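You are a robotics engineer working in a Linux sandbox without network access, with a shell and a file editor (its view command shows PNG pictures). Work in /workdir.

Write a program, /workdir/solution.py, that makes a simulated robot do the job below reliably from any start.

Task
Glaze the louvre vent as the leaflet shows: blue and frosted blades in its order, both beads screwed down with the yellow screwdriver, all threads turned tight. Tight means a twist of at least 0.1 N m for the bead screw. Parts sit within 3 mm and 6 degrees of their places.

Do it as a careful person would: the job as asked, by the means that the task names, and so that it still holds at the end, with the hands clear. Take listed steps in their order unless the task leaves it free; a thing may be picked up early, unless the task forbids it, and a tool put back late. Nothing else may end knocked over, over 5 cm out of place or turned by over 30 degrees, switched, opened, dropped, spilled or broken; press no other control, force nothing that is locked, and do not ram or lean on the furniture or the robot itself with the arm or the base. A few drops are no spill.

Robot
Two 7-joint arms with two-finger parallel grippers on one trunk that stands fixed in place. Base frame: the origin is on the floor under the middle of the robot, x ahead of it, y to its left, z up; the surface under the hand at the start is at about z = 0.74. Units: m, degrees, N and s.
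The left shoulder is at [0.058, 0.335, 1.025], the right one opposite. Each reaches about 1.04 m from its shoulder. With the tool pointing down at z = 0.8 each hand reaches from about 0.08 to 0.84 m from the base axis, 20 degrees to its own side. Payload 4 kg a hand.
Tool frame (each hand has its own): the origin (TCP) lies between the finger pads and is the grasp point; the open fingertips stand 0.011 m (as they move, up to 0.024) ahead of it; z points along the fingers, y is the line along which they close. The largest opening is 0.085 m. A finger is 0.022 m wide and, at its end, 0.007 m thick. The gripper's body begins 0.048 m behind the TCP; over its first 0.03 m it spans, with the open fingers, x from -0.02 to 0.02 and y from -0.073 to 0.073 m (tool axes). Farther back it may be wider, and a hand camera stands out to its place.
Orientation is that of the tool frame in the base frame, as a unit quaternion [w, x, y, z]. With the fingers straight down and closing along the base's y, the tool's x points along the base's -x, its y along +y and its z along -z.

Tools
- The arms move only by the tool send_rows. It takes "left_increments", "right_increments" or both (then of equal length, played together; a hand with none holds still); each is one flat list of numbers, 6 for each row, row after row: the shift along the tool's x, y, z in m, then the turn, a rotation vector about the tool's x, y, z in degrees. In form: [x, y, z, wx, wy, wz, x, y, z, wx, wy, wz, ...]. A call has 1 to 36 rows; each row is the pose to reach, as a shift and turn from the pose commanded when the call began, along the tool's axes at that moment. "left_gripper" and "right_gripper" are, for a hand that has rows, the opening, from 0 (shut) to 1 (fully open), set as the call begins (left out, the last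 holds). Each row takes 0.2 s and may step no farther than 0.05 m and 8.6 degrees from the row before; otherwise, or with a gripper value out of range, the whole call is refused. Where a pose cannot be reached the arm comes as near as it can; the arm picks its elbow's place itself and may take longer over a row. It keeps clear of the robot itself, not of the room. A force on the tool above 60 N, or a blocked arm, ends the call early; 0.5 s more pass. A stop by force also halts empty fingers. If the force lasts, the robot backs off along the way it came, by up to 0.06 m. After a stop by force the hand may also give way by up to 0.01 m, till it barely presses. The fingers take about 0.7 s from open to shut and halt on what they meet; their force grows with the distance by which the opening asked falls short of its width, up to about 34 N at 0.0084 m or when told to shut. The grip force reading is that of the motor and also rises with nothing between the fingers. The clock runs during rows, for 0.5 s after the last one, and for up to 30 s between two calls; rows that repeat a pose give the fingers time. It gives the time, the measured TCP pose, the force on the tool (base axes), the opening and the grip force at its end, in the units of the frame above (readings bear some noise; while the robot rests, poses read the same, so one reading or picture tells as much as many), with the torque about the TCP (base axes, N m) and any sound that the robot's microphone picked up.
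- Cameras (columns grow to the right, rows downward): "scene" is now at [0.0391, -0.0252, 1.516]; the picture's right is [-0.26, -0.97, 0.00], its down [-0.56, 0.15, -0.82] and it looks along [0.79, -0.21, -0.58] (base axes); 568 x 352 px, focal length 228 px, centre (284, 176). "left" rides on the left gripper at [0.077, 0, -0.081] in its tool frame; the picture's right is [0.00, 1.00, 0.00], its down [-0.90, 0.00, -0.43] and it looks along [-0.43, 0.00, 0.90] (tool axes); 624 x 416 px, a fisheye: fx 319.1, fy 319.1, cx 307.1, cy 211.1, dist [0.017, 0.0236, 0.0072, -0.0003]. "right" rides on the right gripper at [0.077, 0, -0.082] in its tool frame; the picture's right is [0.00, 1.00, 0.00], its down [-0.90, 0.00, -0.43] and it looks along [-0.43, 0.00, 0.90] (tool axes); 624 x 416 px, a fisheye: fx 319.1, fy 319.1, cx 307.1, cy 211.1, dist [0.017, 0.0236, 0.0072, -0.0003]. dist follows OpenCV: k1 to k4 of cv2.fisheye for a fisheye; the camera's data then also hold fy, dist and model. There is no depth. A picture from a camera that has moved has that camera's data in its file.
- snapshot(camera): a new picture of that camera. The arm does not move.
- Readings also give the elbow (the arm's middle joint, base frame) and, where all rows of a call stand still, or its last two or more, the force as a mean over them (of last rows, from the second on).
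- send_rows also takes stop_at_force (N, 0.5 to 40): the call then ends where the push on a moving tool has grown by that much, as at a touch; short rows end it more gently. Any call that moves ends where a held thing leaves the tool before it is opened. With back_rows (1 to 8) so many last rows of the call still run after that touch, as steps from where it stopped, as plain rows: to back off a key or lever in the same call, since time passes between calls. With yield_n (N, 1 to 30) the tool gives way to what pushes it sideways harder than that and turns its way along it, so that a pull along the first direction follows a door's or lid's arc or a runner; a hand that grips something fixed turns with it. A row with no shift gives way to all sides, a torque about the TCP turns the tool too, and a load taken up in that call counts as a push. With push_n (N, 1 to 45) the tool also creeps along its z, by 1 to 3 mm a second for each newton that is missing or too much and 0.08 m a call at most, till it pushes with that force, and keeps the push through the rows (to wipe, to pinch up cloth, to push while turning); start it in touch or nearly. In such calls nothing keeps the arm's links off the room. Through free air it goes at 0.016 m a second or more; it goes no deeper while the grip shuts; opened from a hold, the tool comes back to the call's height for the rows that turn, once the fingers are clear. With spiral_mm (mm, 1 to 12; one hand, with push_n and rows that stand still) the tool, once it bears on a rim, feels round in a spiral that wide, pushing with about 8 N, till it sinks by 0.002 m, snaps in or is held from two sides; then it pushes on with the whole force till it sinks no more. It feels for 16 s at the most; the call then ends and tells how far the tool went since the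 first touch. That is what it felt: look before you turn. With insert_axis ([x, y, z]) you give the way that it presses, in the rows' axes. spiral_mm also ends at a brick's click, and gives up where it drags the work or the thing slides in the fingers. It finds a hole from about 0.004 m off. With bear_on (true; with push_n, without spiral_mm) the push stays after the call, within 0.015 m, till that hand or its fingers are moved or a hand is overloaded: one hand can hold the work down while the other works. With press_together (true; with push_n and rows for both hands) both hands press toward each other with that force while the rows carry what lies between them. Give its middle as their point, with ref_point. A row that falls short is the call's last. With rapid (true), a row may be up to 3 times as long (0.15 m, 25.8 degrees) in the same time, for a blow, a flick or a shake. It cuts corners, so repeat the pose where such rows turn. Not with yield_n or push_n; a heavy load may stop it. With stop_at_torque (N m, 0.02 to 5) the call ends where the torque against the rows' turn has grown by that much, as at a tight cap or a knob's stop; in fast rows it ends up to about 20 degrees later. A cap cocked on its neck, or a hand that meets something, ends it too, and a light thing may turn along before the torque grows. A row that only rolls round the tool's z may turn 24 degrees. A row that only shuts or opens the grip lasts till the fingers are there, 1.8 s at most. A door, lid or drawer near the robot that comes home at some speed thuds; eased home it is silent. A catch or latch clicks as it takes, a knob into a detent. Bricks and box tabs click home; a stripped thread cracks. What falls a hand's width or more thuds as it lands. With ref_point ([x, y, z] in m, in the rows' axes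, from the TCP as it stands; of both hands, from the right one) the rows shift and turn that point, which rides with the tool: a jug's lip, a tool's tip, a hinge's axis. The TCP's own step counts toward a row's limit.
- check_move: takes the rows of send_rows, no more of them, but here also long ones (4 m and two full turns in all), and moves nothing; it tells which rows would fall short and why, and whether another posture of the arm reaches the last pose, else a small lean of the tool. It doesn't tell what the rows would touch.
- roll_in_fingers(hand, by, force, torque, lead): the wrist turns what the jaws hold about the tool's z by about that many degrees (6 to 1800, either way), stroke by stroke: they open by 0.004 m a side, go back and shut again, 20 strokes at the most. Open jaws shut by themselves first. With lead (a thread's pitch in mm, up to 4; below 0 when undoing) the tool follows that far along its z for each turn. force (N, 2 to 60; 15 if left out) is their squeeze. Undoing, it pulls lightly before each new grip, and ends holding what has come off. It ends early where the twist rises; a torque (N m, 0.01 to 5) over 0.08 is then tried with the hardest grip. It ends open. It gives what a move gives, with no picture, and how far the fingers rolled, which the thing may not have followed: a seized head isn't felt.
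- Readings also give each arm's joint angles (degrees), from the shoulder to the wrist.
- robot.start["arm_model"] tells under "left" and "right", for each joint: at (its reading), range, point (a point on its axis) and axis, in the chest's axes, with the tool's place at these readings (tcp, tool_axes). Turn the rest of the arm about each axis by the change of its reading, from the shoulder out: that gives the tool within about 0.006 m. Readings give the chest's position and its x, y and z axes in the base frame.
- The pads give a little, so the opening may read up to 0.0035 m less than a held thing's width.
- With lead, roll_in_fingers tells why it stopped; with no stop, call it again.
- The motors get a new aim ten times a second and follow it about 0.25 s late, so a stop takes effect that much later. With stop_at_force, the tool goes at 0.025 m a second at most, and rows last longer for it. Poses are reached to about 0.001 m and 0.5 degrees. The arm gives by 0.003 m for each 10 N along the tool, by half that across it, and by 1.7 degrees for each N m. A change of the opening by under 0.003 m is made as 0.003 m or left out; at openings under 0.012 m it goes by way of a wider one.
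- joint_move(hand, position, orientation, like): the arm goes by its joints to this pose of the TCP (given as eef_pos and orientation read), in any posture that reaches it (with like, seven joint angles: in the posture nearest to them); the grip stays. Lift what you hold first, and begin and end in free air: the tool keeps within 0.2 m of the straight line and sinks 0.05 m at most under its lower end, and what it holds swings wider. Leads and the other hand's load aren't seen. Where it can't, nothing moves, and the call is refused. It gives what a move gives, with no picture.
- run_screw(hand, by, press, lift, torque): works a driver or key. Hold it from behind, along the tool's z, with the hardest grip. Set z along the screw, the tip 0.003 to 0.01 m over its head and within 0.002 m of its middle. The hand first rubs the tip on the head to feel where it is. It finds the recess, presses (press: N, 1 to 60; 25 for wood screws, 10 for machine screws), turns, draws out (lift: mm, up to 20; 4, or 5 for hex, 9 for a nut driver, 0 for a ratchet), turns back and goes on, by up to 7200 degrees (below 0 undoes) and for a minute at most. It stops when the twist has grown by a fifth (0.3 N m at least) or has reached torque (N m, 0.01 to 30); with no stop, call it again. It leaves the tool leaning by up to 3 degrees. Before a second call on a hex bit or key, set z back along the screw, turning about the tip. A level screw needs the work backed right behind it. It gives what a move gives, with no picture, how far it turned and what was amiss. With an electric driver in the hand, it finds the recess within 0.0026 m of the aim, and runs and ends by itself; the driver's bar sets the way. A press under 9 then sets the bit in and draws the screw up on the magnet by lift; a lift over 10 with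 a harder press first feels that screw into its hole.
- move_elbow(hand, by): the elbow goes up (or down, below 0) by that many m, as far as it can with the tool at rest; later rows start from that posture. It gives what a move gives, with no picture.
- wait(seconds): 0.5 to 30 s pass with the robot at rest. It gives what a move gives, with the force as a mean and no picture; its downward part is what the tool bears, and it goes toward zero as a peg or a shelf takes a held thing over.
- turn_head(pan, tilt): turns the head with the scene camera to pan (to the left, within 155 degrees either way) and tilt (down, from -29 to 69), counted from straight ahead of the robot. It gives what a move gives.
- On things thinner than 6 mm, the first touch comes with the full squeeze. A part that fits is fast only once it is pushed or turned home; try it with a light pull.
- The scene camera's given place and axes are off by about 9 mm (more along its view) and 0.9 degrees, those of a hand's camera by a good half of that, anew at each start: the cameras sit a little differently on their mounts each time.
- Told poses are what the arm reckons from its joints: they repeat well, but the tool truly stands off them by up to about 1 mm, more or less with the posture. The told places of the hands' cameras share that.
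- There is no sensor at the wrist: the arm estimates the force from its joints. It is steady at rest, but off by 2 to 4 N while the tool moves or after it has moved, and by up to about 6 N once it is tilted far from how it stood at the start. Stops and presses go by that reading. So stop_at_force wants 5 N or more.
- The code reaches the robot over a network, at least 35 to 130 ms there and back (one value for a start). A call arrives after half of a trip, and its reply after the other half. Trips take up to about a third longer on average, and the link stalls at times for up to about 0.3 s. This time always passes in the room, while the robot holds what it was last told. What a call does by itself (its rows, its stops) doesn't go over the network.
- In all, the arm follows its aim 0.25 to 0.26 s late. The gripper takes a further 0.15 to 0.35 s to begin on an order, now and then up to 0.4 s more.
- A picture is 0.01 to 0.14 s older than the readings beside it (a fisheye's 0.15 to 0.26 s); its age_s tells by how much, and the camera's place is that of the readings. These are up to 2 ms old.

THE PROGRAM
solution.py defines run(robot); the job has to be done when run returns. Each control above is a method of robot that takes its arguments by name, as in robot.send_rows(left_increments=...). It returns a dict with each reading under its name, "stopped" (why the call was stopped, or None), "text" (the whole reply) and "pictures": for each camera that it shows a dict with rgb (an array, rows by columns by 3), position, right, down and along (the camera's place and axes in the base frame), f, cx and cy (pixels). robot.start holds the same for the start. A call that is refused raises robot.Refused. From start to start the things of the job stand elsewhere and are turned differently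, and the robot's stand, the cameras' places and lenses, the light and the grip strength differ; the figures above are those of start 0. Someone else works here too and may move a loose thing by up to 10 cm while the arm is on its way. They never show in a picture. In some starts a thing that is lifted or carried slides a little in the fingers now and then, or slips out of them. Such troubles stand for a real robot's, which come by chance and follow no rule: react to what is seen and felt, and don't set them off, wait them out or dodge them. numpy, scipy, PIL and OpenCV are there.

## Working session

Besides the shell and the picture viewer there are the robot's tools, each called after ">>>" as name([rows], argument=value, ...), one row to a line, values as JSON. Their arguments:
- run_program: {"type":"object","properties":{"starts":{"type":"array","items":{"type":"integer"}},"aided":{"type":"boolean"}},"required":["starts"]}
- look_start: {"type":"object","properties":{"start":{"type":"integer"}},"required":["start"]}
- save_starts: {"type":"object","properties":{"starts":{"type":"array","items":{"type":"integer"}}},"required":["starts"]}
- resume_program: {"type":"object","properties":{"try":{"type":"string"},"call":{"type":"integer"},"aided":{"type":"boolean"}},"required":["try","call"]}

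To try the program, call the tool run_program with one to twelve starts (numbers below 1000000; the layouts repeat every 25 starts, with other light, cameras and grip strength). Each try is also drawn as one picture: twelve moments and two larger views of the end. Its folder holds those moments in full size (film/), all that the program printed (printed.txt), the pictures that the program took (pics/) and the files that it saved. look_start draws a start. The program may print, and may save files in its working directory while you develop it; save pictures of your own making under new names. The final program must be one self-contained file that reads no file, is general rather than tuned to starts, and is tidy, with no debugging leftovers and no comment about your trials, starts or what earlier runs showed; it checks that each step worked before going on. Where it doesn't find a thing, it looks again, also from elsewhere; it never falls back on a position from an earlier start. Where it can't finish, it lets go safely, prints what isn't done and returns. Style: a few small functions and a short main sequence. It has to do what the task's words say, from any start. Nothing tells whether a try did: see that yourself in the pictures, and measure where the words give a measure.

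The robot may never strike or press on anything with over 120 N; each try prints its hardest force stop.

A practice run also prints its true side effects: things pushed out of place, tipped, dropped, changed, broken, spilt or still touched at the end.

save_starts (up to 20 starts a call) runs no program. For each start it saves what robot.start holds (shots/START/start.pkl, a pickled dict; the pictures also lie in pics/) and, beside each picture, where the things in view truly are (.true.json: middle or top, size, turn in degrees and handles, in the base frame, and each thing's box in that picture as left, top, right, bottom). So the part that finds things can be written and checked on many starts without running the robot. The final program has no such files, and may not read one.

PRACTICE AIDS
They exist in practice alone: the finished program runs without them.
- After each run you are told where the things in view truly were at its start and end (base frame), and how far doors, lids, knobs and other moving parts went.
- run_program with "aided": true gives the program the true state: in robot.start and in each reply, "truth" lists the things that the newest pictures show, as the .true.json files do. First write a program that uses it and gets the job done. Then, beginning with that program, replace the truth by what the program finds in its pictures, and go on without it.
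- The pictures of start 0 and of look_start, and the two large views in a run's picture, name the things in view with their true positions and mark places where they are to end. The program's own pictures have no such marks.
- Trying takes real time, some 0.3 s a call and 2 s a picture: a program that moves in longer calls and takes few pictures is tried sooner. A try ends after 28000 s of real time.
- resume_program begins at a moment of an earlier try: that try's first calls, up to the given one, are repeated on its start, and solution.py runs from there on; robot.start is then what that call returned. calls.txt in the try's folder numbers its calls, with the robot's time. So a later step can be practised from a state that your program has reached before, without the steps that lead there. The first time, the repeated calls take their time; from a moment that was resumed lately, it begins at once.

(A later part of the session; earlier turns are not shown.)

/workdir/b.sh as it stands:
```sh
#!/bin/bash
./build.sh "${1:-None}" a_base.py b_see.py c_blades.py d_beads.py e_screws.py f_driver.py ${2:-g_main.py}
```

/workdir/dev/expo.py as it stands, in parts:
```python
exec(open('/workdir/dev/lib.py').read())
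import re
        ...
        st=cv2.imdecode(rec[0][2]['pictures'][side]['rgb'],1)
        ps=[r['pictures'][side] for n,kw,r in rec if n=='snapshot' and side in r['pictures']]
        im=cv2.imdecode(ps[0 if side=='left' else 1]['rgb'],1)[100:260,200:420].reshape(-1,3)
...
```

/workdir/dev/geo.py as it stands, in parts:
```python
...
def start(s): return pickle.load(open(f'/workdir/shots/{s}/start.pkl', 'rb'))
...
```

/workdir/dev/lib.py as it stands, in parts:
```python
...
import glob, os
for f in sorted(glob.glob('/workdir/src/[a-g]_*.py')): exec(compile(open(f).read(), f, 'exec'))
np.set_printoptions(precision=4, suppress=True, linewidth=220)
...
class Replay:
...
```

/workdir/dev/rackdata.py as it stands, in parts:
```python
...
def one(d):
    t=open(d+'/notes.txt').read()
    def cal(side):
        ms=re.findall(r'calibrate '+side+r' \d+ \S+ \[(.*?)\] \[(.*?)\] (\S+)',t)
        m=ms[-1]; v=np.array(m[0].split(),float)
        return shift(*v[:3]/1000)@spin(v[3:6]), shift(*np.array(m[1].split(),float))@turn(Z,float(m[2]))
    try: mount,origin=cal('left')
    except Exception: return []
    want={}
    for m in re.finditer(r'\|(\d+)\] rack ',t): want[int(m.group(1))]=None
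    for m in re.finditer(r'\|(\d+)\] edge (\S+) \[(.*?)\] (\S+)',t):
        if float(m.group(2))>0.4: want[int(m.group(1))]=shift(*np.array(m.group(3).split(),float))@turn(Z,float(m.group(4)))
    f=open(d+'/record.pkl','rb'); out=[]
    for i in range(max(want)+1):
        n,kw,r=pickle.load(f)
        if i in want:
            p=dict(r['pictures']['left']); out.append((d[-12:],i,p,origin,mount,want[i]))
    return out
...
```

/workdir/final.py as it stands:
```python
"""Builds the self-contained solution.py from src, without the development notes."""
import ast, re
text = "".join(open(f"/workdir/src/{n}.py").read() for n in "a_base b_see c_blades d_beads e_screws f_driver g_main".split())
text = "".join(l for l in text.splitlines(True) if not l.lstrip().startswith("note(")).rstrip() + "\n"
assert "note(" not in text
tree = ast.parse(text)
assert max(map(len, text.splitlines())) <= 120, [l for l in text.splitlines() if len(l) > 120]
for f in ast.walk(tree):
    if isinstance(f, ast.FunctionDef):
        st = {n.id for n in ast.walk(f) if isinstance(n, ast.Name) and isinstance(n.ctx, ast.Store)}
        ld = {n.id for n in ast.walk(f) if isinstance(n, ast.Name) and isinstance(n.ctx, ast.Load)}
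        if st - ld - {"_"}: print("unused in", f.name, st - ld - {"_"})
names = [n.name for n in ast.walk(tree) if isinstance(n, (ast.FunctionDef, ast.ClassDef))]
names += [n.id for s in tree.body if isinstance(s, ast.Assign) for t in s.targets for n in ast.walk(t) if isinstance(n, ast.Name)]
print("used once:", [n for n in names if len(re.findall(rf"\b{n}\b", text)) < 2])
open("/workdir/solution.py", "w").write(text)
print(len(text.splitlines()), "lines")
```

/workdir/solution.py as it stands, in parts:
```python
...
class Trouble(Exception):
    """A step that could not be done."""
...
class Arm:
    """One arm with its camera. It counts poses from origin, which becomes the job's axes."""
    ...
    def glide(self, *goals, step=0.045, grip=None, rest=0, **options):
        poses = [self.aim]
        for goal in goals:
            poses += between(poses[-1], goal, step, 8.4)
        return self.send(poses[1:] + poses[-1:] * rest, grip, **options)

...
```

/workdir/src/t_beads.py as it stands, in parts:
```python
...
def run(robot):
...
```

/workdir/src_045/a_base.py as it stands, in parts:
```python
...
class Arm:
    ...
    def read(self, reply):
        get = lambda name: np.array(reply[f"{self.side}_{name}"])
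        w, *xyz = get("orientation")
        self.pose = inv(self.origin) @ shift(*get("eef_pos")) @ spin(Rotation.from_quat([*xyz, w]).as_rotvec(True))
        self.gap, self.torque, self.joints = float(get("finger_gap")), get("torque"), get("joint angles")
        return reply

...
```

>>> save_starts(starts=[200,201,202,203,204,205,206,207,208,209,210,211,212,213,214,215,216,217,218,219])

```text
shots/200: start.pkl, pics/000_scene.true.json, pics/000_right.true.json, pics/000_left.true.json
shots/201: start.pkl, pics/000_scene.true.json, pics/000_right.true.json, pics/000_left.true.json
shots/202: start.pkl, pics/000_scene.true.json, pics/000_right.true.json, pics/000_left.true.json
shots/203: start.pkl, pics/000_scene.true.json, pics/000_right.true.json, pics/000_left.true.json
shots/204: start.pkl, pics/000_scene.true.json, pics/000_right.true.json, pics/000_left.true.json
shots/205: start.pkl, pics/000_scene.true.json, pics/000_right.true.json, pics/000_left.true.json
shots/206: start.pkl, pics/000_scene.true.json, pics/000_right.true.json, pics/000_left.true.json
shots/207: start.pkl, pics/000_scene.true.json, pics/000_right.true.json, pics/000_left.true.json
shots/208: start.pkl, pics/000_scene.true.json, pics/000_right.true.json, pics/000_left.true.json
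shots/209: start.pkl, pics/000_scene.true.json, pics/000_right.true.json, pics/000_left.true.json
shots/210: start.pkl, pics/000_scene.true.json, pics/000_right.true.json, pics/000_left.true.json
shots/211: start.pkl, pics/000_scene.true.json, pics/000_right.true.json, pics/000_left.true.json
shots/212: start.pkl, pics/000_scene.true.json, pics/000_right.true.json, pics/000_left.true.json
shots/213: start.pkl, pics/000_scene.true.json, pics/000_right.true.json, pics/000_left.true.json
shots/214: start.pkl, pics/000_scene.true.json, pics/000_right.true.json, pics/000_left.true.json
shots/215: start.pkl, pics/000_scene.true.json, pics/000_right.true.json, pics/000_left.true.json
shots/216: start.pkl, pics/000_scene.true.json, pics/000_right.true.json, pics/000_left.true.json
shots/217: start.pkl, pics/000_scene.true.json, pics/000_right.true.json, pics/000_left.true.json
shots/218: start.pkl, pics/000_scene.true.json, pics/000_right.true.json, pics/000_left.true.json
shots/219: start.pkl, pics/000_scene.true.json, pics/000_right.true.json, pics/000_left.true.json
```

```bash
cd /workdir; cat > dev/expo2.py <<'E'
import pickle,glob,numpy as np,cv2
for d in sorted(glob.glob('/workdir/shots/2??')):
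    s=pickle.load(open(d+'/start.pkl','rb')); row=[]
    for side in ('left','right'):
        im=s['pictures'][side]['rgb'][:300]; g=im.mean(axis=2)
        row.append((int(np.percentile(g,90)), np.round(im[g>np.percentile(g,60)].mean(axis=0)).astype(int).tolist(), round(float((im.max(axis=2)>252).mean()),2), round(float(np.median(np.abs(cv2.Laplacian(g.astype(np.float32),-1)))),1)))
    print(d[-3:],*row)
E
python dev/expo2.py
```

```text
200 (154, [161, 141, 116], 0.0, 1.7) (161, [164, 141, 117], 0.0, 4.7)
201 (170, [171, 161, 148], 0.0, 5.0) (180, [187, 161, 132], 0.0, 4.3)
202 (171, [184, 160, 124], 0.0, 2.0) (159, [164, 143, 118], 0.0, 2.3)
203 (203, [198, 181, 159], 0.03, 3.7) (208, [217, 201, 185], 0.08, 2.7)
204 (143, [142, 134, 116], 0.0, 3.7) (188, [199, 169, 134], 0.02, 3.0)
205 (168, [169, 154, 131], 0.0, 2.0) (175, [170, 156, 134], 0.0, 2.7)
206 (149, [149, 136, 118], 0.0, 3.0) (186, [209, 180, 155], 0.06, 2.3)
207 (179, [176, 164, 148], 0.0, 2.7) (184, [186, 164, 141], 0.0, 4.0)
208 (191, [193, 180, 151], 0.0, 2.0) (215, [228, 201, 159], 0.14, 3.0)
209 (161, [161, 147, 128], 0.0, 4.7) (176, [187, 158, 129], 0.02, 3.3)
210 (164, [170, 151, 127], 0.0, 1.7) (199, [203, 176, 143], 0.03, 2.7)
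211 (168, [158, 152, 140], 0.0, 2.3) (181, [196, 178, 156], 0.05, 2.3)
212 (173, [186, 159, 122], 0.0, 3.3) (199, [208, 175, 138], 0.08, 5.0)
213 (167, [178, 153, 121], 0.0, 2.0) (201, [198, 181, 156], 0.0, 5.0)
214 (162, [172, 148, 117], 0.0, 1.7) (188, [192, 167, 134], 0.0, 3.7)
215 (173, [174, 159, 141], 0.0, 3.0) (200, [208, 185, 157], 0.07, 3.7)
216 (158, [166, 146, 122], 0.0, 2.3) (200, [209, 181, 151], 0.07, 4.3)
217 (185, [186, 165, 139], 0.0, 2.3) (212, [227, 193, 156], 0.13, 3.0)
218 (195, [198, 172, 137], 0.05, 2.0) (179, [191, 170, 144], 0.05, 2.3)
219 (195, [196, 180, 151], 0.02, 2.3) (171, [167, 149, 126], 0.0, 2.7)
```

```bash
cd /workdir && rm -rf src_048 && cp -r src src_048 && cat > dev/gain.py <<'E'
import sys
src=open('/workdir/dev/lib.py').read().replace('/workdir/src/','/workdir/src_048/')
exec(src)
cv2.setNumThreads(1)
run_name,target=sys.argv[1],float(sys.argv[2])
R=Replay(run_name)
for side in ('left','right'):
    ps=[r['pictures'][side] for n,kw,r in R.rec if n=='snapshot' and side in r['pictures']]
    g=target/np.percentile(ps[0 if side=='left' else 1]['rgb'][100:260,200:420,1],80)
    for p in ps: p['rgb']=np.clip(p['rgb']*g,0,255).astype(np.uint8)
def note(*a): print(f'[|{R.n}]',*[round(float(x), 4) if isinstance(x, (float, np.floating)) else x for x in a],flush=True)
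try: run(R); print('COMPLETE',R.n,len(R.rec))
except Done as e: print('DEVIATED',e,len(R.rec))
E
mkdir -p /tmp/gain; (for r in 176 177 197 199 183 190; do for t in 258 88; do nice -n 15 python dev/gain.py 045_start$r $t > /tmp/gain/${r}_$t.txt 2>&1; done; done) > /dev/null 2>&1 &
cd /workdir && ./b.sh
```

```text
(no output)
```

>>> run_program(starts=[179,182,203,208,217,200,206,209,211,213,218,219])

```text
start 179: the program ran to its end; ended at 1021 s after 656 calls; force stops 0; side effects: none; picture: runs/049_start179/film.png
truly, at the start (base frame, m): blue blade middle [0.695, 0.096, 0.79], turned -90.0 degrees; frosted blade middle [0.695, 0.06, 0.79], turned -90.0 degrees; frosted blade middle [0.695, 0.168, 0.79], turned -90.0 degrees; blue blade middle [0.695, 0.132, 0.79], turned -90.0 degrees; frosted blade middle [0.695, 0.24, 0.79], turned -90.0 degrees; blue blade middle [0.695, 0.204, 0.79], turned -90.0 degrees; glazing bead middle [0.695, -0.365, 0.768], turned 0.0 degrees; glazing bead middle [0.695, -0.425, 0.768], turned 0.0 degrees; bead screw middle [0.66, -0.549, 0.764], turned 44.0 degrees; bead screw middle [0.61, -0.508, 0.764], turned 106.0 degrees; louvre job board middle [0.695, -0.15, 0.755], turned -90.0 degrees; louvre frame middle [0.72, -0.15, 0.79], turned -90.0 degrees
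truly, at the end (base frame, m): blue blade middle [0.721, -0.05, 0.789], turned 90.0 degrees; frosted blade middle [0.721, -0.21, 0.789], turned 90.0 degrees; frosted blade middle [0.721, -0.09, 0.789], turned 90.0 degrees; blue blade middle [0.721, -0.17, 0.789], turned 90.0 degrees; frosted blade middle [0.721, -0.13, 0.789], turned 90.0 degrees; blue blade middle [0.72, -0.25, 0.789], turned 90.0 degrees; glazing bead middle [0.803, -0.15, 0.824], turned 90.0 degrees; glazing bead middle [0.638, -0.15, 0.824], turned 90.0 degrees; bead screw middle [0.802, -0.15, 0.824], turned 61.0 degrees; bead screw middle [0.638, -0.15, 0.824], turned 61.0 degrees; cross screwdriver middle [0.746, -0.508, 0.77], turned -1.0 degrees; louvre frame middle [0.72, -0.15, 0.79], turned -90.0 degrees; louvre job board middle [0.695, -0.15, 0.755], turned -90.0 degrees; louvre leaflet middle [1.068, -0.428, 0.873], turned -86.0 degrees
The far screw is down and stands against about 0.93 N m.
The near screw is down and stands against about 0.59 N m.

start 182: the program ran to its end; ended at 1083 s after 694 calls; force stops 0; side effects: none; picture: runs/049_start182/film.png
truly, at the start (base frame, m): blue blade middle [0.695, 0.196, 0.79], turned -90.0 degrees; frosted blade middle [0.695, 0.16, 0.79], turned -90.0 degrees; frosted blade middle [0.695, 0.268, 0.79], turned -90.0 degrees; blue blade middle [0.695, 0.232, 0.79], turned -90.0 degrees; frosted blade middle [0.695, 0.34, 0.79], turned -90.0 degrees; blue blade middle [0.695, 0.304, 0.79], turned -90.0 degrees; glazing bead middle [0.695, -0.265, 0.768], turned 0.0 degrees; glazing bead middle [0.695, -0.325, 0.768], turned 0.0 degrees; bead screw middle [0.641, -0.368, 0.764], turned 161.0 degrees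; bead screw middle [0.587, -0.48, 0.744], turned 131.0 degrees; louvre frame middle [0.72, -0.05, 0.79], turned -90.0 degrees; louvre job board middle [0.695, -0.05, 0.755], turned -90.0 degrees
truly, at the end (base frame, m): blue blade middle [0.719, 0.05, 0.789], turned 90.0 degrees; frosted blade middle [0.719, 0.01, 0.789], turned 90.0 degrees; frosted blade middle [0.719, -0.03, 0.789], turned 90.0 degrees; blue blade middle [0.72, -0.07, 0.789], turned 90.0 degrees; frosted blade middle [0.719, -0.11, 0.789], turned 90.0 degrees; blue blade middle [0.719, -0.15, 0.789], turned 90.0 degrees; glazing bead middle [0.802, -0.049, 0.824], turned 90.0 degrees; glazing bead middle [0.637, -0.05, 0.824], turned 90.0 degrees; bead screw middle [0.802, -0.049, 0.824], turned 127.0 degrees; bead screw middle [0.638, -0.05, 0.824], turned 159.0 degrees; cross screwdriver middle [0.746, -0.407, 0.77], turned 0.0 degrees; louvre frame middle [0.72, -0.05, 0.79], turned -90.0 degrees; louvre job board middle [0.695, -0.05, 0.755], turned -90.0 degrees; louvre leaflet middle [1.035, -0.386, 0.873], turned -75.0 degrees
The far screw is down and stands against about 0.54 N m.
The near screw is down and stands against about 0.50 N m.

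start 203: the program ran to its end; ended at 1119 s after 727 calls; force stops 0; side effects: none; picture: runs/049_start203/film.png
truly, at the start (base frame, m): blue blade middle [0.745, 0.146, 0.79], turned -90.0 degrees; frosted blade middle [0.745, 0.11, 0.79], turned -90.0 degrees; frosted blade middle [0.745, 0.218, 0.79], turned -90.0 degrees; blue blade middle [0.745, 0.182, 0.79], turned -90.0 degrees; frosted blade middle [0.745, 0.29, 0.79], turned -90.0 degrees; blue blade middle [0.745, 0.254, 0.79], turned -90.0 degrees; glazing bead middle [0.745, -0.315, 0.768], turned 0.0 degrees; glazing bead middle [0.745, -0.375, 0.768], turned 0.0 degrees; bead screw middle [0.609, -0.245, 0.764], turned 4.0 degrees; bead screw middle [0.662, -0.484, 0.764], turned 60.0 degrees
truly, at the end (base frame, m): blue blade middle [0.771, -0.001, 0.789], turned 90.0 degrees; frosted blade middle [0.771, -0.041, 0.789], turned 90.0 degrees; frosted blade middle [0.771, -0.081, 0.789], turned 90.0 degrees; blue blade middle [0.771, -0.121, 0.789], turned 90.0 degrees; frosted blade middle [0.771, -0.161, 0.789], turned 90.0 degrees; blue blade middle [0.77, -0.201, 0.789], turned 90.0 degrees; glazing bead middle [0.853, -0.1, 0.824], turned 90.0 degrees; glazing bead middle [0.688, -0.1, 0.824], turned 90.0 degrees; bead screw middle [0.688, -0.1, 0.824], turned -143.0 degrees; bead screw middle [0.852, -0.101, 0.824], turned 32.0 degrees; cross screwdriver middle [0.791, -0.454, 0.77], turned 1.0 degrees; louvre frame middle [0.77, -0.101, 0.79], turned -90.0 degrees; louvre job board middle [0.745, -0.1, 0.755], turned -90.0 degrees; louvre leaflet middle [1.076, -0.393, 0.873], turned -102.0 degrees
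near screw: the screw is no longer where it was
The far screw is down and stands against about 0.57 N m.
The near screw is down and stands against about 0.82 N m.

start 208: the program ran to its end; ended at 1154 s after 737 calls; force stops 0; side effects: none; picture: runs/049_start208/film.png
truly, at the start (base frame, m): blue blade middle [0.695, 0.296, 0.79], turned -90.0 degrees; frosted blade middle [0.695, 0.26, 0.79], turned -90.0 degrees; frosted blade middle [0.695, 0.368, 0.79], turned -90.0 degrees; blue blade middle [0.695, 0.332, 0.79], turned -90.0 degrees; frosted blade middle [0.695, 0.44, 0.79], turned -90.0 degrees; blue blade middle [0.695, 0.404, 0.79], turned -90.0 degrees; glazing bead middle [0.695, -0.165, 0.768], turned 0.0 degrees; glazing bead middle [0.695, -0.225, 0.768], turned 0.0 degrees; bead screw middle [0.56, -0.074, 0.764], turned -157.0 degrees; bead screw middle [0.584, -0.113, 0.764], turned 121.0 degrees; louvre frame middle [0.72, 0.05, 0.79], turned -90.0 degrees; louvre job board middle [0.695, 0.05, 0.755], turned -90.0 degrees; cross screwdriver middle [0.74, -0.31, 0.77], turned 0.0 degrees
truly, at the end (base frame, m): blue blade middle [0.721, 0.149, 0.789], turned 90.0 degrees; frosted blade middle [0.721, 0.109, 0.789], turned 90.0 degrees; frosted blade middle [0.721, 0.069, 0.789], turned 90.0 degrees; blue blade middle [0.72, 0.029, 0.789], turned 90.0 degrees; frosted blade middle [0.72, -0.011, 0.789], turned 90.0 degrees; blue blade middle [0.721, -0.051, 0.789], turned 90.0 degrees; glazing bead middle [0.803, 0.048, 0.824], turned 90.0 degrees; glazing bead middle [0.639, 0.049, 0.824], turned 90.0 degrees; bead screw middle [0.638, 0.049, 0.824], turned 140.0 degrees; bead screw middle [0.802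, 0.049, 0.824], turned 72.0 degrees; cross screwdriver middle [0.746, -0.307, 0.77], turned 1.0 degrees; louvre frame middle [0.72, 0.049, 0.79], turned -90.0 degrees; louvre job board middle [0.695, 0.05, 0.755], turned -90.0 degrees; louvre leaflet middle [1.062, -0.245, 0.873], turned -84.0 degrees
The far screw is down and stands against about 0.72 N m.
The near screw is down and stands against about 0.56 N m.

start 217: the program ran to its end; ended at 999 s after 615 calls; force stops 0; side effects: none; picture: runs/049_start217/film.png
truly, at the start (base frame, m): blue blade middle [0.695, 0.296, 0.79], turned -90.0 degrees; frosted blade middle [0.695, 0.26, 0.79], turned -90.0 degrees; frosted blade middle [0.695, 0.368, 0.79], turned -90.0 degrees; blue blade middle [0.695, 0.332, 0.79], turned -90.0 degrees; frosted blade middle [0.695, 0.44, 0.79], turned -90.0 degrees; blue blade middle [0.695, 0.404, 0.79], turned -90.0 degrees; glazing bead middle [0.695, -0.165, 0.768], turned 0.0 degrees; glazing bead middle [0.695, -0.225, 0.768], turned 0.0 degrees; bead screw middle [0.551, -0.05, 0.764], turned 61.0 degrees; bead screw middle [0.539, -0.291, 0.764], turned -176.0 degrees; louvre frame middle [0.72, 0.05, 0.79], turned -90.0 degrees; louvre job board middle [0.695, 0.05, 0.755], turned -90.0 degrees
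truly, at the end (base frame, m): blue blade middle [0.721, 0.149, 0.789], turned 90.0 degrees; frosted blade middle [0.72, 0.109, 0.789], turned 90.0 degrees; frosted blade middle [0.72, 0.069, 0.789], turned 90.0 degrees; blue blade middle [0.72, 0.029, 0.789], turned 90.0 degrees; frosted blade middle [0.719, -0.011, 0.789], turned 90.0 degrees; blue blade middle [0.719, -0.051, 0.789], turned 90.0 degrees; glazing bead middle [0.802, 0.048, 0.824], turned 90.0 degrees; glazing bead middle [0.638, 0.05, 0.824], turned 90.0 degrees; bead screw middle [0.638, 0.05, 0.824], turned 17.0 degrees; bead screw middle [0.802, 0.049, 0.824], turned 134.0 degrees; cross screwdriver middle [0.746, -0.314, 0.77], turned -1.0 degrees; louvre frame middle [0.72, 0.049, 0.79], turned -90.0 degrees; louvre job board middle [0.695, 0.05, 0.755], turned -90.0 degrees
The far screw is down and stands against about 0.65 N m.
The near screw is down and stands against about 0.72 N m.

start 200: the program ran to its end; ended at 968 s after 610 calls; force stops 0; side effects: none; picture: runs/049_start200/film.png
truly, at the start (base frame, m): blue blade middle [0.695, 0.196, 0.79], turned -90.0 degrees; frosted blade middle [0.695, 0.16, 0.79], turned -90.0 degrees; frosted blade middle [0.695, 0.268, 0.79], turned -90.0 degrees; blue blade middle [0.695, 0.232, 0.79], turned -90.0 degrees; frosted blade middle [0.695, 0.34, 0.79], turned -90.0 degrees; blue blade middle [0.695, 0.304, 0.79], turned -90.0 degrees; glazing bead middle [0.695, -0.265, 0.768], turned 0.0 degrees; glazing bead middle [0.695, -0.325, 0.768], turned 0.0 degrees; bead screw middle [0.579, -0.15, 0.764], turned -162.0 degrees; bead screw middle [0.524, -0.329, 0.749], turned -6.0 degrees; louvre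 frame middle [0.72, -0.05, 0.79], turned -90.0 degrees; louvre job board middle [0.695, -0.05, 0.755], turned -90.0 degrees
truly, at the end (base frame, m): blue blade middle [0.721, 0.05, 0.789], turned 90.0 degrees; frosted blade middle [0.721, 0.01, 0.789], turned 90.0 degrees; frosted blade middle [0.721, -0.03, 0.789], turned 90.0 degrees; blue blade middle [0.721, -0.07, 0.789], turned 90.0 degrees; frosted blade middle [0.719, -0.11, 0.789], turned 90.0 degrees; blue blade middle [0.72, -0.15, 0.789], turned 90.0 degrees; glazing bead middle [0.802, -0.05, 0.824], turned 90.0 degrees; glazing bead middle [0.638, -0.049, 0.824], turned 90.0 degrees; bead screw middle [0.638, -0.049, 0.824], turned 160.0 degrees; bead screw middle [0.802, -0.05, 0.824], turned -49.0 degrees; cross screwdriver middle [0.744, -0.408, 0.77], turned -1.0 degrees; louvre frame middle [0.72, -0.05, 0.79], turned -90.0 degrees; louvre job board middle [0.695, -0.05, 0.755], turned -90.0 degrees
The far screw is down and stands against about 0.53 N m.
The near screw is down and stands against about 0.47 N m.

start 206: the program ran to its end; ended at 1018 s after 632 calls; force stops 0; side effects: none; picture: runs/049_start206/film.png
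truly, at the start (base frame, m): blue blade middle [0.745, 0.146, 0.79], turned -90.0 degrees; frosted blade middle [0.745, 0.11, 0.79], turned -90.0 degrees; frosted blade middle [0.745, 0.218, 0.79], turned -90.0 degrees; blue blade middle [0.745, 0.182, 0.79], turned -90.0 degrees; frosted blade middle [0.745, 0.29, 0.79], turned -90.0 degrees; blue blade middle [0.745, 0.254, 0.79], turned -90.0 degrees; glazing bead middle [0.745, -0.315, 0.768], turned 0.0 degrees; glazing bead middle [0.745, -0.375, 0.768], turned 0.0 degrees; bead screw middle [0.573, -0.21, 0.749], turned 75.0 degrees; bead screw middle [0.571, -0.279, 0.744], turned 62.0 degrees
truly, at the end (base frame, m): blue blade middle [0.771, -0.001, 0.789], turned 90.0 degrees; frosted blade middle [0.77, -0.041, 0.789], turned 90.0 degrees; frosted blade middle [0.77, -0.081, 0.789], turned 90.0 degrees; blue blade middle [0.771, -0.121, 0.789], turned 90.0 degrees; frosted blade middle [0.769, -0.161, 0.789], turned 90.0 degrees; blue blade middle [0.77, -0.201, 0.789], turned 90.0 degrees; glazing bead middle [0.852, -0.101, 0.824], turned 90.0 degrees; glazing bead middle [0.688, -0.101, 0.824], turned 90.0 degrees; bead screw middle [0.852, -0.101, 0.824], turned 33.0 degrees; bead screw middle [0.688, -0.1, 0.824], turned 153.0 degrees; cross screwdriver middle [0.794, -0.453, 0.77], turned 0.0 degrees; louvre frame middle [0.77, -0.101, 0.79], turned -90.0 degrees; louvre job board middle [0.745, -0.1, 0.755], turned -90.0 degrees
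The far screw is down and stands against about 0.60 N m.
The near screw is down and stands against about 0.59 N m.

start 209: the program ran to its end; ended at 1247 s after 790 calls; force stops 0; side effects: none; picture: runs/049_start209/film.png
truly, at the start (base frame, m): blue blade middle [0.745, 0.196, 0.79], turned -90.0 degrees; frosted blade middle [0.745, 0.16, 0.79], turned -90.0 degrees; frosted blade middle [0.745, 0.268, 0.79], turned -90.0 degrees; blue blade middle [0.745, 0.232, 0.79], turned -90.0 degrees; frosted blade middle [0.745, 0.34, 0.79], turned -90.0 degrees; blue blade middle [0.745, 0.304, 0.79], turned -90.0 degrees; glazing bead middle [0.745, -0.265, 0.768], turned 0.0 degrees; glazing bead middle [0.745, -0.325, 0.768], turned 0.0 degrees; bead screw middle [0.57, -0.235, 0.749], turned -28.0 degrees; bead screw middle [0.599, -0.407, 0.764], turned -178.0 degrees; louvre frame middle [0.77, -0.05, 0.79], turned -90.0 degrees
truly, at the end (base frame, m): blue blade middle [0.77, 0.05, 0.789], turned 90.0 degrees; frosted blade middle [0.771, 0.01, 0.789], turned 90.0 degrees; frosted blade middle [0.771, -0.03, 0.789], turned 90.0 degrees; blue blade middle [0.77, -0.07, 0.789], turned 90.0 degrees; frosted blade middle [0.771, -0.11, 0.789], turned 90.0 degrees; blue blade middle [0.771, -0.15, 0.789], turned 90.0 degrees; glazing bead middle [0.853, -0.051, 0.824], turned 90.0 degrees; glazing bead middle [0.689, -0.05, 0.824], turned 90.0 degrees; bead screw middle [0.853, -0.05, 0.824], turned -55.0 degrees; bead screw middle [0.689, -0.05, 0.824], turned 133.0 degrees; cross screwdriver middle [0.793, -0.406, 0.77], turned 1.0 degrees; louvre frame middle [0.771, -0.05, 0.79], turned -90.0 degrees; louvre job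 board middle [0.745, -0.05, 0.755], turned -90.0 degrees; louvre leaflet middle [1.077, -0.301, 0.873], turned -88.0 degrees
The far screw is down and stands against about 0.51 N m.
The near screw is down and stands against about 0.60 N m.

start 211: the program ran to its end; ended at 1057 s after 665 calls; force stops 0; side effects: none; picture: runs/049_start211/film.png
truly, at the start (base frame, m): blue blade middle [0.745, 0.296, 0.79], turned -90.0 degrees; frosted blade middle [0.745, 0.26, 0.79], turned -90.0 degrees; frosted blade middle [0.745, 0.368, 0.79], turned -90.0 degrees; blue blade middle [0.745, 0.332, 0.79], turned -90.0 degrees; frosted blade middle [0.745, 0.44, 0.79], turned -90.0 degrees; blue blade middle [0.745, 0.404, 0.79], turned -90.0 degrees; glazing bead middle [0.745, -0.165, 0.768], turned 0.0 degrees; glazing bead middle [0.745, -0.225, 0.768], turned 0.0 degrees; bead screw middle [0.634, -0.016, 0.764], turned 79.0 degrees; bead screw middle [0.589, -0.259, 0.764], turned -14.0 degrees
truly, at the end (base frame, m): blue blade middle [0.771, 0.15, 0.789], turned 90.0 degrees; frosted blade middle [0.771, 0.11, 0.789], turned 90.0 degrees; frosted blade middle [0.771, 0.07, 0.789], turned 90.0 degrees; blue blade middle [0.771, 0.03, 0.789], turned 90.0 degrees; frosted blade middle [0.77, -0.01, 0.789], turned 90.0 degrees; blue blade middle [0.771, -0.05, 0.789], turned 90.0 degrees; glazing bead middle [0.853, 0.05, 0.824], turned 90.0 degrees; glazing bead middle [0.689, 0.05, 0.824], turned 90.0 degrees; bead screw middle [0.689, 0.05, 0.824], turned 25.0 degrees; bead screw middle [0.853, 0.05, 0.824], turned -48.0 degrees; cross screwdriver middle [0.793, -0.31, 0.77], turned 1.0 degrees; louvre frame middle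 [0.771, 0.05, 0.79], turned -90.0 degrees; louvre job board middle [0.745, 0.05, 0.755], turned -90.0 degrees
The far screw is down and stands against about 0.46 N m.
The near screw is down and stands against about 0.66 N m.

start 213: the program ran to its end; ended at 1094 s after 656 calls; force stops 0; side effects: none; picture: runs/049_start213/film.png
truly, at the start (base frame, m): blue blade middle [0.695, 0.246, 0.79], turned -90.0 degrees; frosted blade middle [0.695, 0.21, 0.79], turned -90.0 degrees; frosted blade middle [0.695, 0.318, 0.79], turned -90.0 degrees; blue blade middle [0.695, 0.282, 0.79], turned -90.0 degrees; frosted blade middle [0.695, 0.39, 0.79], turned -90.0 degrees; blue blade middle [0.695, 0.354, 0.79], turned -90.0 degrees; glazing bead middle [0.695, -0.215, 0.768], turned 0.0 degrees; glazing bead middle [0.695, -0.275, 0.768], turned 0.0 degrees; bead screw middle [0.679, -0.41, 0.764], turned 162.0 degrees; bead screw middle [0.519, -0.387, 0.744], turned 127.0 degrees; louvre frame middle [0.72, 0.0, 0.79], turned -90.0 degrees; louvre job board middle [0.695, 0.0, 0.755], turned -90.0 degrees
truly, at the end (base frame, m): blue blade middle [0.721, 0.1, 0.789], turned 90.0 degrees; frosted blade middle [0.72, 0.06, 0.789], turned 90.0 degrees; frosted blade middle [0.721, 0.02, 0.789], turned 90.0 degrees; blue blade middle [0.721, -0.02, 0.789], turned 90.0 degrees; frosted blade middle [0.72, -0.06, 0.789], turned 90.0 degrees; blue blade middle [0.721, -0.1, 0.789], turned 90.0 degrees; glazing bead middle [0.803, 0.0, 0.824], turned 90.0 degrees; glazing bead middle [0.639, 0.0, 0.824], turned 90.0 degrees; bead screw middle [0.803, 0.0, 0.824], turned 130.0 degrees; bead screw middle [0.639, 0.0, 0.824],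 turned -75.0 degrees; cross screwdriver middle [0.744, -0.354, 0.77], turned 0.0 degrees; louvre frame middle [0.721, 0.0, 0.79], turned -90.0 degrees; louvre job board middle [0.695, 0.0, 0.755], turned -90.0 degrees; louvre leaflet middle [1.013, -0.309, 0.873], turned -85.0 degrees
The far screw is down and stands against about 0.47 N m.
The near screw is down and stands against about 0.65 N m.

start 218: the program ran to its end; ended at 1027 s after 666 calls; force stops 0; side effects: none; picture: runs/049_start218/film.png
truly, at the start (base frame, m): blue blade middle [0.745, 0.246, 0.79], turned -90.0 degrees; frosted blade middle [0.745, 0.21, 0.79], turned -90.0 degrees; frosted blade middle [0.745, 0.318, 0.79], turned -90.0 degrees; blue blade middle [0.745, 0.282, 0.79], turned -90.0 degrees; frosted blade middle [0.745, 0.39, 0.79], turned -90.0 degrees; blue blade middle [0.745, 0.354, 0.79], turned -90.0 degrees; glazing bead middle [0.745, -0.215, 0.768], turned 0.0 degrees; glazing bead middle [0.745, -0.275, 0.768], turned 0.0 degrees; bead screw middle [0.585, -0.38, 0.764], turned 52.0 degrees; bead screw middle [0.668, -0.413, 0.764], turned -101.0 degrees; louvre job board middle [0.745, 0.0, 0.755], turned -90.0 degrees; louvre frame middle [0.77, 0.0, 0.79], turned -90.0 degrees
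truly, at the end (base frame, m): blue blade middle [0.771, 0.1, 0.789], turned 90.0 degrees; frosted blade middle [0.771, 0.06, 0.789], turned 90.0 degrees; frosted blade middle [0.77, 0.02, 0.789], turned 90.0 degrees; blue blade middle [0.771, -0.02, 0.789], turned 90.0 degrees; frosted blade middle [0.771, -0.06, 0.789], turned 90.0 degrees; blue blade middle [0.77, -0.1, 0.789], turned 90.0 degrees; glazing bead middle [0.853, 0.0, 0.824], turned 90.0 degrees; glazing bead middle [0.688, 0.001, 0.824], turned 90.0 degrees; bead screw middle [0.688, 0.0, 0.824], turned -17.0 degrees; bead screw middle [0.852, 0.0, 0.824], turned -172.0 degrees; cross screwdriver middle [0.793, -0.356, 0.77], turned 0.0 degrees; louvre frame middle [0.77, 0.0, 0.79], turned -90.0 degrees; louvre job board middle [0.745, 0.0, 0.755], turned -90.0 degrees
The far screw is down and stands against about 0.65 N m.
The near screw is down and stands against about 0.84 N m.

start 219: the program ran to its end; ended at 949 s after 594 calls; force stops 0; side effects: none; picture: runs/049_start219/film.png
truly, at the start (base frame, m): blue blade middle [0.695, 0.196, 0.79], turned -90.0 degrees; frosted blade middle [0.695, 0.16, 0.79], turned -90.0 degrees; frosted blade middle [0.695, 0.268, 0.79], turned -90.0 degrees; blue blade middle [0.695, 0.232, 0.79], turned -90.0 degrees; frosted blade middle [0.695, 0.34, 0.79], turned -90.0 degrees; blue blade middle [0.695, 0.304, 0.79], turned -90.0 degrees; glazing bead middle [0.695, -0.265, 0.768], turned 0.0 degrees; glazing bead middle [0.695, -0.325, 0.768], turned 0.0 degrees; bead screw middle [0.584, -0.222, 0.764], turned 11.0 degrees; bead screw middle [0.52, -0.282, 0.749], turned -155.0 degrees; louvre frame middle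 [0.72, -0.05, 0.79], turned -90.0 degrees; louvre job board middle [0.695, -0.05, 0.755], turned -90.0 degrees
truly, at the end (base frame, m): blue blade middle [0.722, 0.05, 0.789], turned 90.0 degrees; frosted blade middle [0.721, 0.01, 0.789], turned 90.0 degrees; frosted blade middle [0.721, -0.03, 0.789], turned 90.0 degrees; blue blade middle [0.721, -0.07, 0.789], turned 90.0 degrees; frosted blade middle [0.721, -0.11, 0.789], turned 90.0 degrees; blue blade middle [0.721, -0.15, 0.789], turned 90.0 degrees; glazing bead middle [0.803, -0.05, 0.824], turned 90.0 degrees; glazing bead middle [0.638, -0.05, 0.824], turned 90.0 degrees; bead screw middle [0.639, -0.05, 0.824], turned -21.0 degrees; bead screw middle [0.803, -0.05, 0.824], turned 155.0 degrees; cross screwdriver middle [0.745, -0.406, 0.77], turned 0.0 degrees; louvre frame middle [0.721, -0.05, 0.79], turned -90.0 degrees; louvre job board middle [0.695, -0.05, 0.755], turned -90.0 degrees
The far screw is down and stands against about 0.58 N m.
The near screw is down and stands against about 0.61 N m.
```

```bash
cd /workdir; for f in /tmp/gain/*.txt; do echo "== $(basename $f): $(tail -1 $f | cut -c1-100)"; grep -q COMPLETE $f || tail -6 $f | head -5 | cut -c1-170; done; grep -c -E "pressed" runs/049_*/notes.txt | tr '\n' ' '; grep -h -E "MISS|hardest" runs/049_*/notes.txt | cut -c1-120 | sort | uniq | head -20
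```

```text
== 176_258.txt: DEVIATED (69, 'send_rows') 640
[|67] rack -0.018 False 0.2293 -0.0408
[|67] rack 0.018 False 0.0137 0.0281
[|67] rack 0.054 False 0.764 -0.0165
[|67] rack 0.09 False 0.0483 0.1001
[|68] MISS left [-0.0006 -0.1795 -0.0003] [-0.199   0.0768 -0.1131] [ 30.9  44.2  42.5  83.5 -39.2  45.6  21.7]
== 176_88.txt: DEVIATED (238, 'send_rows') 640
[|226] bead seat -1 0.9696 [0.0006 0.001  0.002 ] 0.0
[|230] sight 0.5965
[|230] driver 0.3809 0.095 [-0.049 -0.359 -0.049] 0.0 0.0
[|236] screw [-0.202 -0.326 -0.056] 0.6289 [-0.2117 -0.3422 -0.073 ] [-0.9781  0.      0.2079]
[|237] MISS right [ 0.0476 -0.132  -0.0261] [ 0.2804  0.0021 -0.0417] [ 27.2  53.4 -32.9  75.2  63.5  68.4 -75.4]
== 177_258.txt: DEVIATED (46, 'send_rows') 630
[|44] rack -0.018 True -0.0007 -0.0229
[|44] rack 0.018 True -0.0027 0.0125
[|44] rack 0.054 True 0.605 -0.0355
[|44] rack 0.09 True 0.0007 0.1109
[|45] MISS left [ 0.0001  0.0364 -0.0004] [-0.1145 -0.1686  0.1962] [ 31.9  44.1  41.7  83.3 -38.4  45.1  19.9]
== 177_88.txt: DEVIATED (269, 'send_rows') 630
[|255] screw down [ 0.0003 -0.0019 -0.0083] 0.0109
[|259] screw in [-0.0016  0.0078  0.    ]
[|265] sight 0.6218
[|265] driver 0.5836 0.1178 [-0.051 -0.359 -0.049] 0.0 0.0
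[|268] MISS right [-0.121   0.2867  0.0282] [16.1605 -0.0987  7.9875] [ 20.1  50.8 -30.4  79.6  63.5  61.7 -70.6]
== 183_258.txt: DEVIATED (46, 'send_rows') 682
[|44] rack -0.018 True 0.0278 -0.0192
[|44] rack 0.018 True -0.0 0.0367
[|44] rack 0.054 True 0.6451 -0.0367
[|44] rack 0.09 True 0.0541 0.1298
[|45] MISS left [0.0008 0.035  0.0003] [ 0.1261 -0.0365  0.2547] [ 27.1  43.6  41.9  84.4 -40.9  45.6  26.7]
== 183_88.txt: DEVIATED (188, 'send_rows') 682
[|175] blade 0.8908 0.1589 [-0.0004 -0.0011 -0.0033] 0.0539 [ 0.0013 -0.0008 -0.0002] -0.1935 [3.3268 3.8268 4.1166]
[|177] short 0.001 [ 0.04 -0.34 -0.15] [-16.2  65.  -46.5  81.4  10.5  17.9 -15.1]
[|180] seated 0.9463 [0.     0.0005 0.    ]
[|186] bead -0.2 0.3974 [-0.0246 -0.2148 -0.046 ] -0.0279
[|187] MISS right [-0.0048 -0.0004 -0.0023] [0.1194 0.1779 0.2157] [ -0.6  40.1 -33.2  96.   55.4  36.9 -64.2]
== 190_258.txt: DEVIATED (265, 'send_rows') 675
[|251] screw down [-0.0006  0.0006 -0.008 ] 0.0109
[|255] screw in [-0.0008  0.0066  0.    ]
[|261] sight 0.6772
[|261] driver 0.6485 0.127 [-0.049 -0.36  -0.049] 0.0 0.0
[|264] MISS right [-0.0047  0.0004 -0.0018] [-0.1822 -0.2546 -0.0583] [ 16.7  47.8 -14.4  80.   52.7  48.  -56. ]
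== 190_88.txt: DEVIATED (265, 'send_rows') 675
[|251] screw down [-0.0003  0.0006 -0.0078] 0.0109
[|255] screw in [-0.0008  0.0068 -0.    ]
[|261] sight 0.5847
[|261] driver 0.6041 0.1213 [-0.049 -0.36  -0.049] 0.0 0.0
[|264] MISS right [ 0.0012 -0.0437 -0.0147] [-0.1625 -0.2398 -0.0994] [ 16.7  47.8 -14.4  80.   52.7  48.  -56. ]
== 197_258.txt: DEVIATED (46, 'send_rows') 739
[|44] rack -0.018 True 0.0037 -0.0283
[|44] rack 0.018 True -0.0001 0.0254
[|44] rack 0.054 True 0.6768 -0.0534
[|44] rack 0.09 True 0.0132 0.0981
[|45] MISS left [ 0.0006  0.0354 -0.0002] [ 0.2406  0.0771 -0.0012] [ 27.9  43.9  43.2  84.4 -41.9  46.1  27.1]
== 197_88.txt: DEVIATED (234, 'send_rows') 739
[|222] bead down [0.0002 0.0007 0.0031] [0.14 0.37 0.27] [ -9.4  71.1 -71.3  67.   46.7  60.3  43.2]
[|226] bead seat -1 0.9861 [0.0007 0.0004 0.0018] 0.0
[|230] sight 0.593
[|230] driver 0.5293 0.1052 [-0.049 -0.36  -0.049] 0.0 0.0
[|233] MISS right [-0.1127 -0.0707 -0.0782] [-0.1828  0.123  -0.0696] [ 29.6  51.4 -27.   76.4  59.   64.8 -73.9]
== 199_258.txt: DEVIATED (46, 'send_rows') 710
[|44] rack -0.018 True 0.0279 -0.0456
[|44] rack 0.018 True -0.0 0.0269
[|44] rack 0.054 True 0.7392 -0.0833
[|44] rack 0.09 True 0.0724 0.0742
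[|45] MISS left [-0.0006  0.0368  0.0003] [ 0.0951 -0.2815  0.1857] [ 30.8  50.   37.9  68.5 -32.8  50.7   7.6]
== 199_88.txt: DEVIATED (252, 'send_rows') 710
[|240] screw [ 0.0251  0.0373 -0.056 ] 0.0534 [ 0.0051  0.0083 -0.073 ] [-0.     -0.9781  0.2079]
[|246] screw [-0.052 -0.431 -0.056] 0.6484 [-0.0456 -0.4416 -0.073 ] [-0.1699 -0.9633  0.2079]
[|250] screw [-0.0786 -0.399  -0.056 ] 0.3693 [-0.0808 -0.3988 -0.046 ] [0. 0. 1.]
[|250] room 0.003
[|251] MISS right [0.0002 0.0023 0.0003] [  9.3898   0.0419 -12.0309] [-56.   80.1 -78.3  68.5  43.9  60.2  60. ]
runs/049_start179/notes.txt:0 runs/049_start182/notes.txt:1 runs/049_start200/notes.txt:0 runs/049_start203/notes.txt:0 runs/049_start206/notes.txt:0 runs/049_start208/notes.txt:0 runs/049_start209/notes.txt:0 runs/049_start211/notes.txt:0 runs/049_start213/notes.txt:0 runs/049_start217/notes.txt:0 runs/049_start218/notes.txt:0 runs/049_start219/notes.txt:0 
```

```bash
cd /workdir && cat > dev/gain.py <<'E'
import sys,re
src=open('/workdir/dev/lib.py').read().replace('/workdir/src/','/workdir/src_048/')
exec(src)
cv2.setNumThreads(1)
run_name,target=sys.argv[1],float(sys.argv[2])
R=Replay(run_name)
text=open(f'/workdir/runs/{run_name}/notes.txt').read()
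keep={int(i) for i in re.findall(r'\|(\d+)\] rack ',text)}
keep|={i for i,x in enumerate(R.rec) if i>50 and x[0]=='snapshot' and not re.search(rf'\|{i}\] (?!EXTRA)',text) and 'right' in x[2]['pictures'] and not re.search(rf'\|({i+1}|{i+2})\] (screw \[|aim)',text) }
for side in ('left','right'):
    ps=[(i,r['pictures'][side]) for i,(n,kw,r) in enumerate(R.rec) if n=='snapshot' and side in r['pictures']]
    g=target/np.percentile(ps[0 if side=='left' else 1][1]['rgb'][100:260,200:420,1],80)
    for i,p in ps:
        if i not in keep: p['rgb']=np.clip(p['rgb']*g,0,255).astype(np.uint8)
def approach(self,*goals,**options):
    self.aim=self.pose
    while True:
        stopped=self.glide(*goals,**options)
        if stopped: raise Trouble(stopped)
        return True
Arm.approach=approach
def note(*a): print(f'[|{R.n}]',*[round(float(x), 4) if isinstance(x, (float, np.floating)) else x for x in a],flush=True)
try: run(R); print('COMPLETE',R.n,len(R.rec))
except Done as e: print('DEVIATED',e,len(R.rec))
E
rm /tmp/gain/*; (for r in 200 217 219 206 211 213; do for t in 258 88; do nice -n 15 python dev/gain.py 049_start$r $t > /tmp/gain/${r}_$t.txt 2>&1; done; done) > /dev/null 2>&1 &
cd /workdir && python final.py && cp solution.py /workdir/dev/final_050.py && grep -n -i -E "open\(|pickle|truth|note|debug|TODO" solution.py
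```

```text
used once: ['run']
1360 lines
939:def move_into_open(right, screw, boxes):
959:        move_into_open(right, screw, boxes)
1130:def driver_into_open(right, driver):
1154:            driver_into_open(right, driver)
1162:        """Notes where the tip now is in the hand, and so how the hand must stand to lay the driver back."""
```

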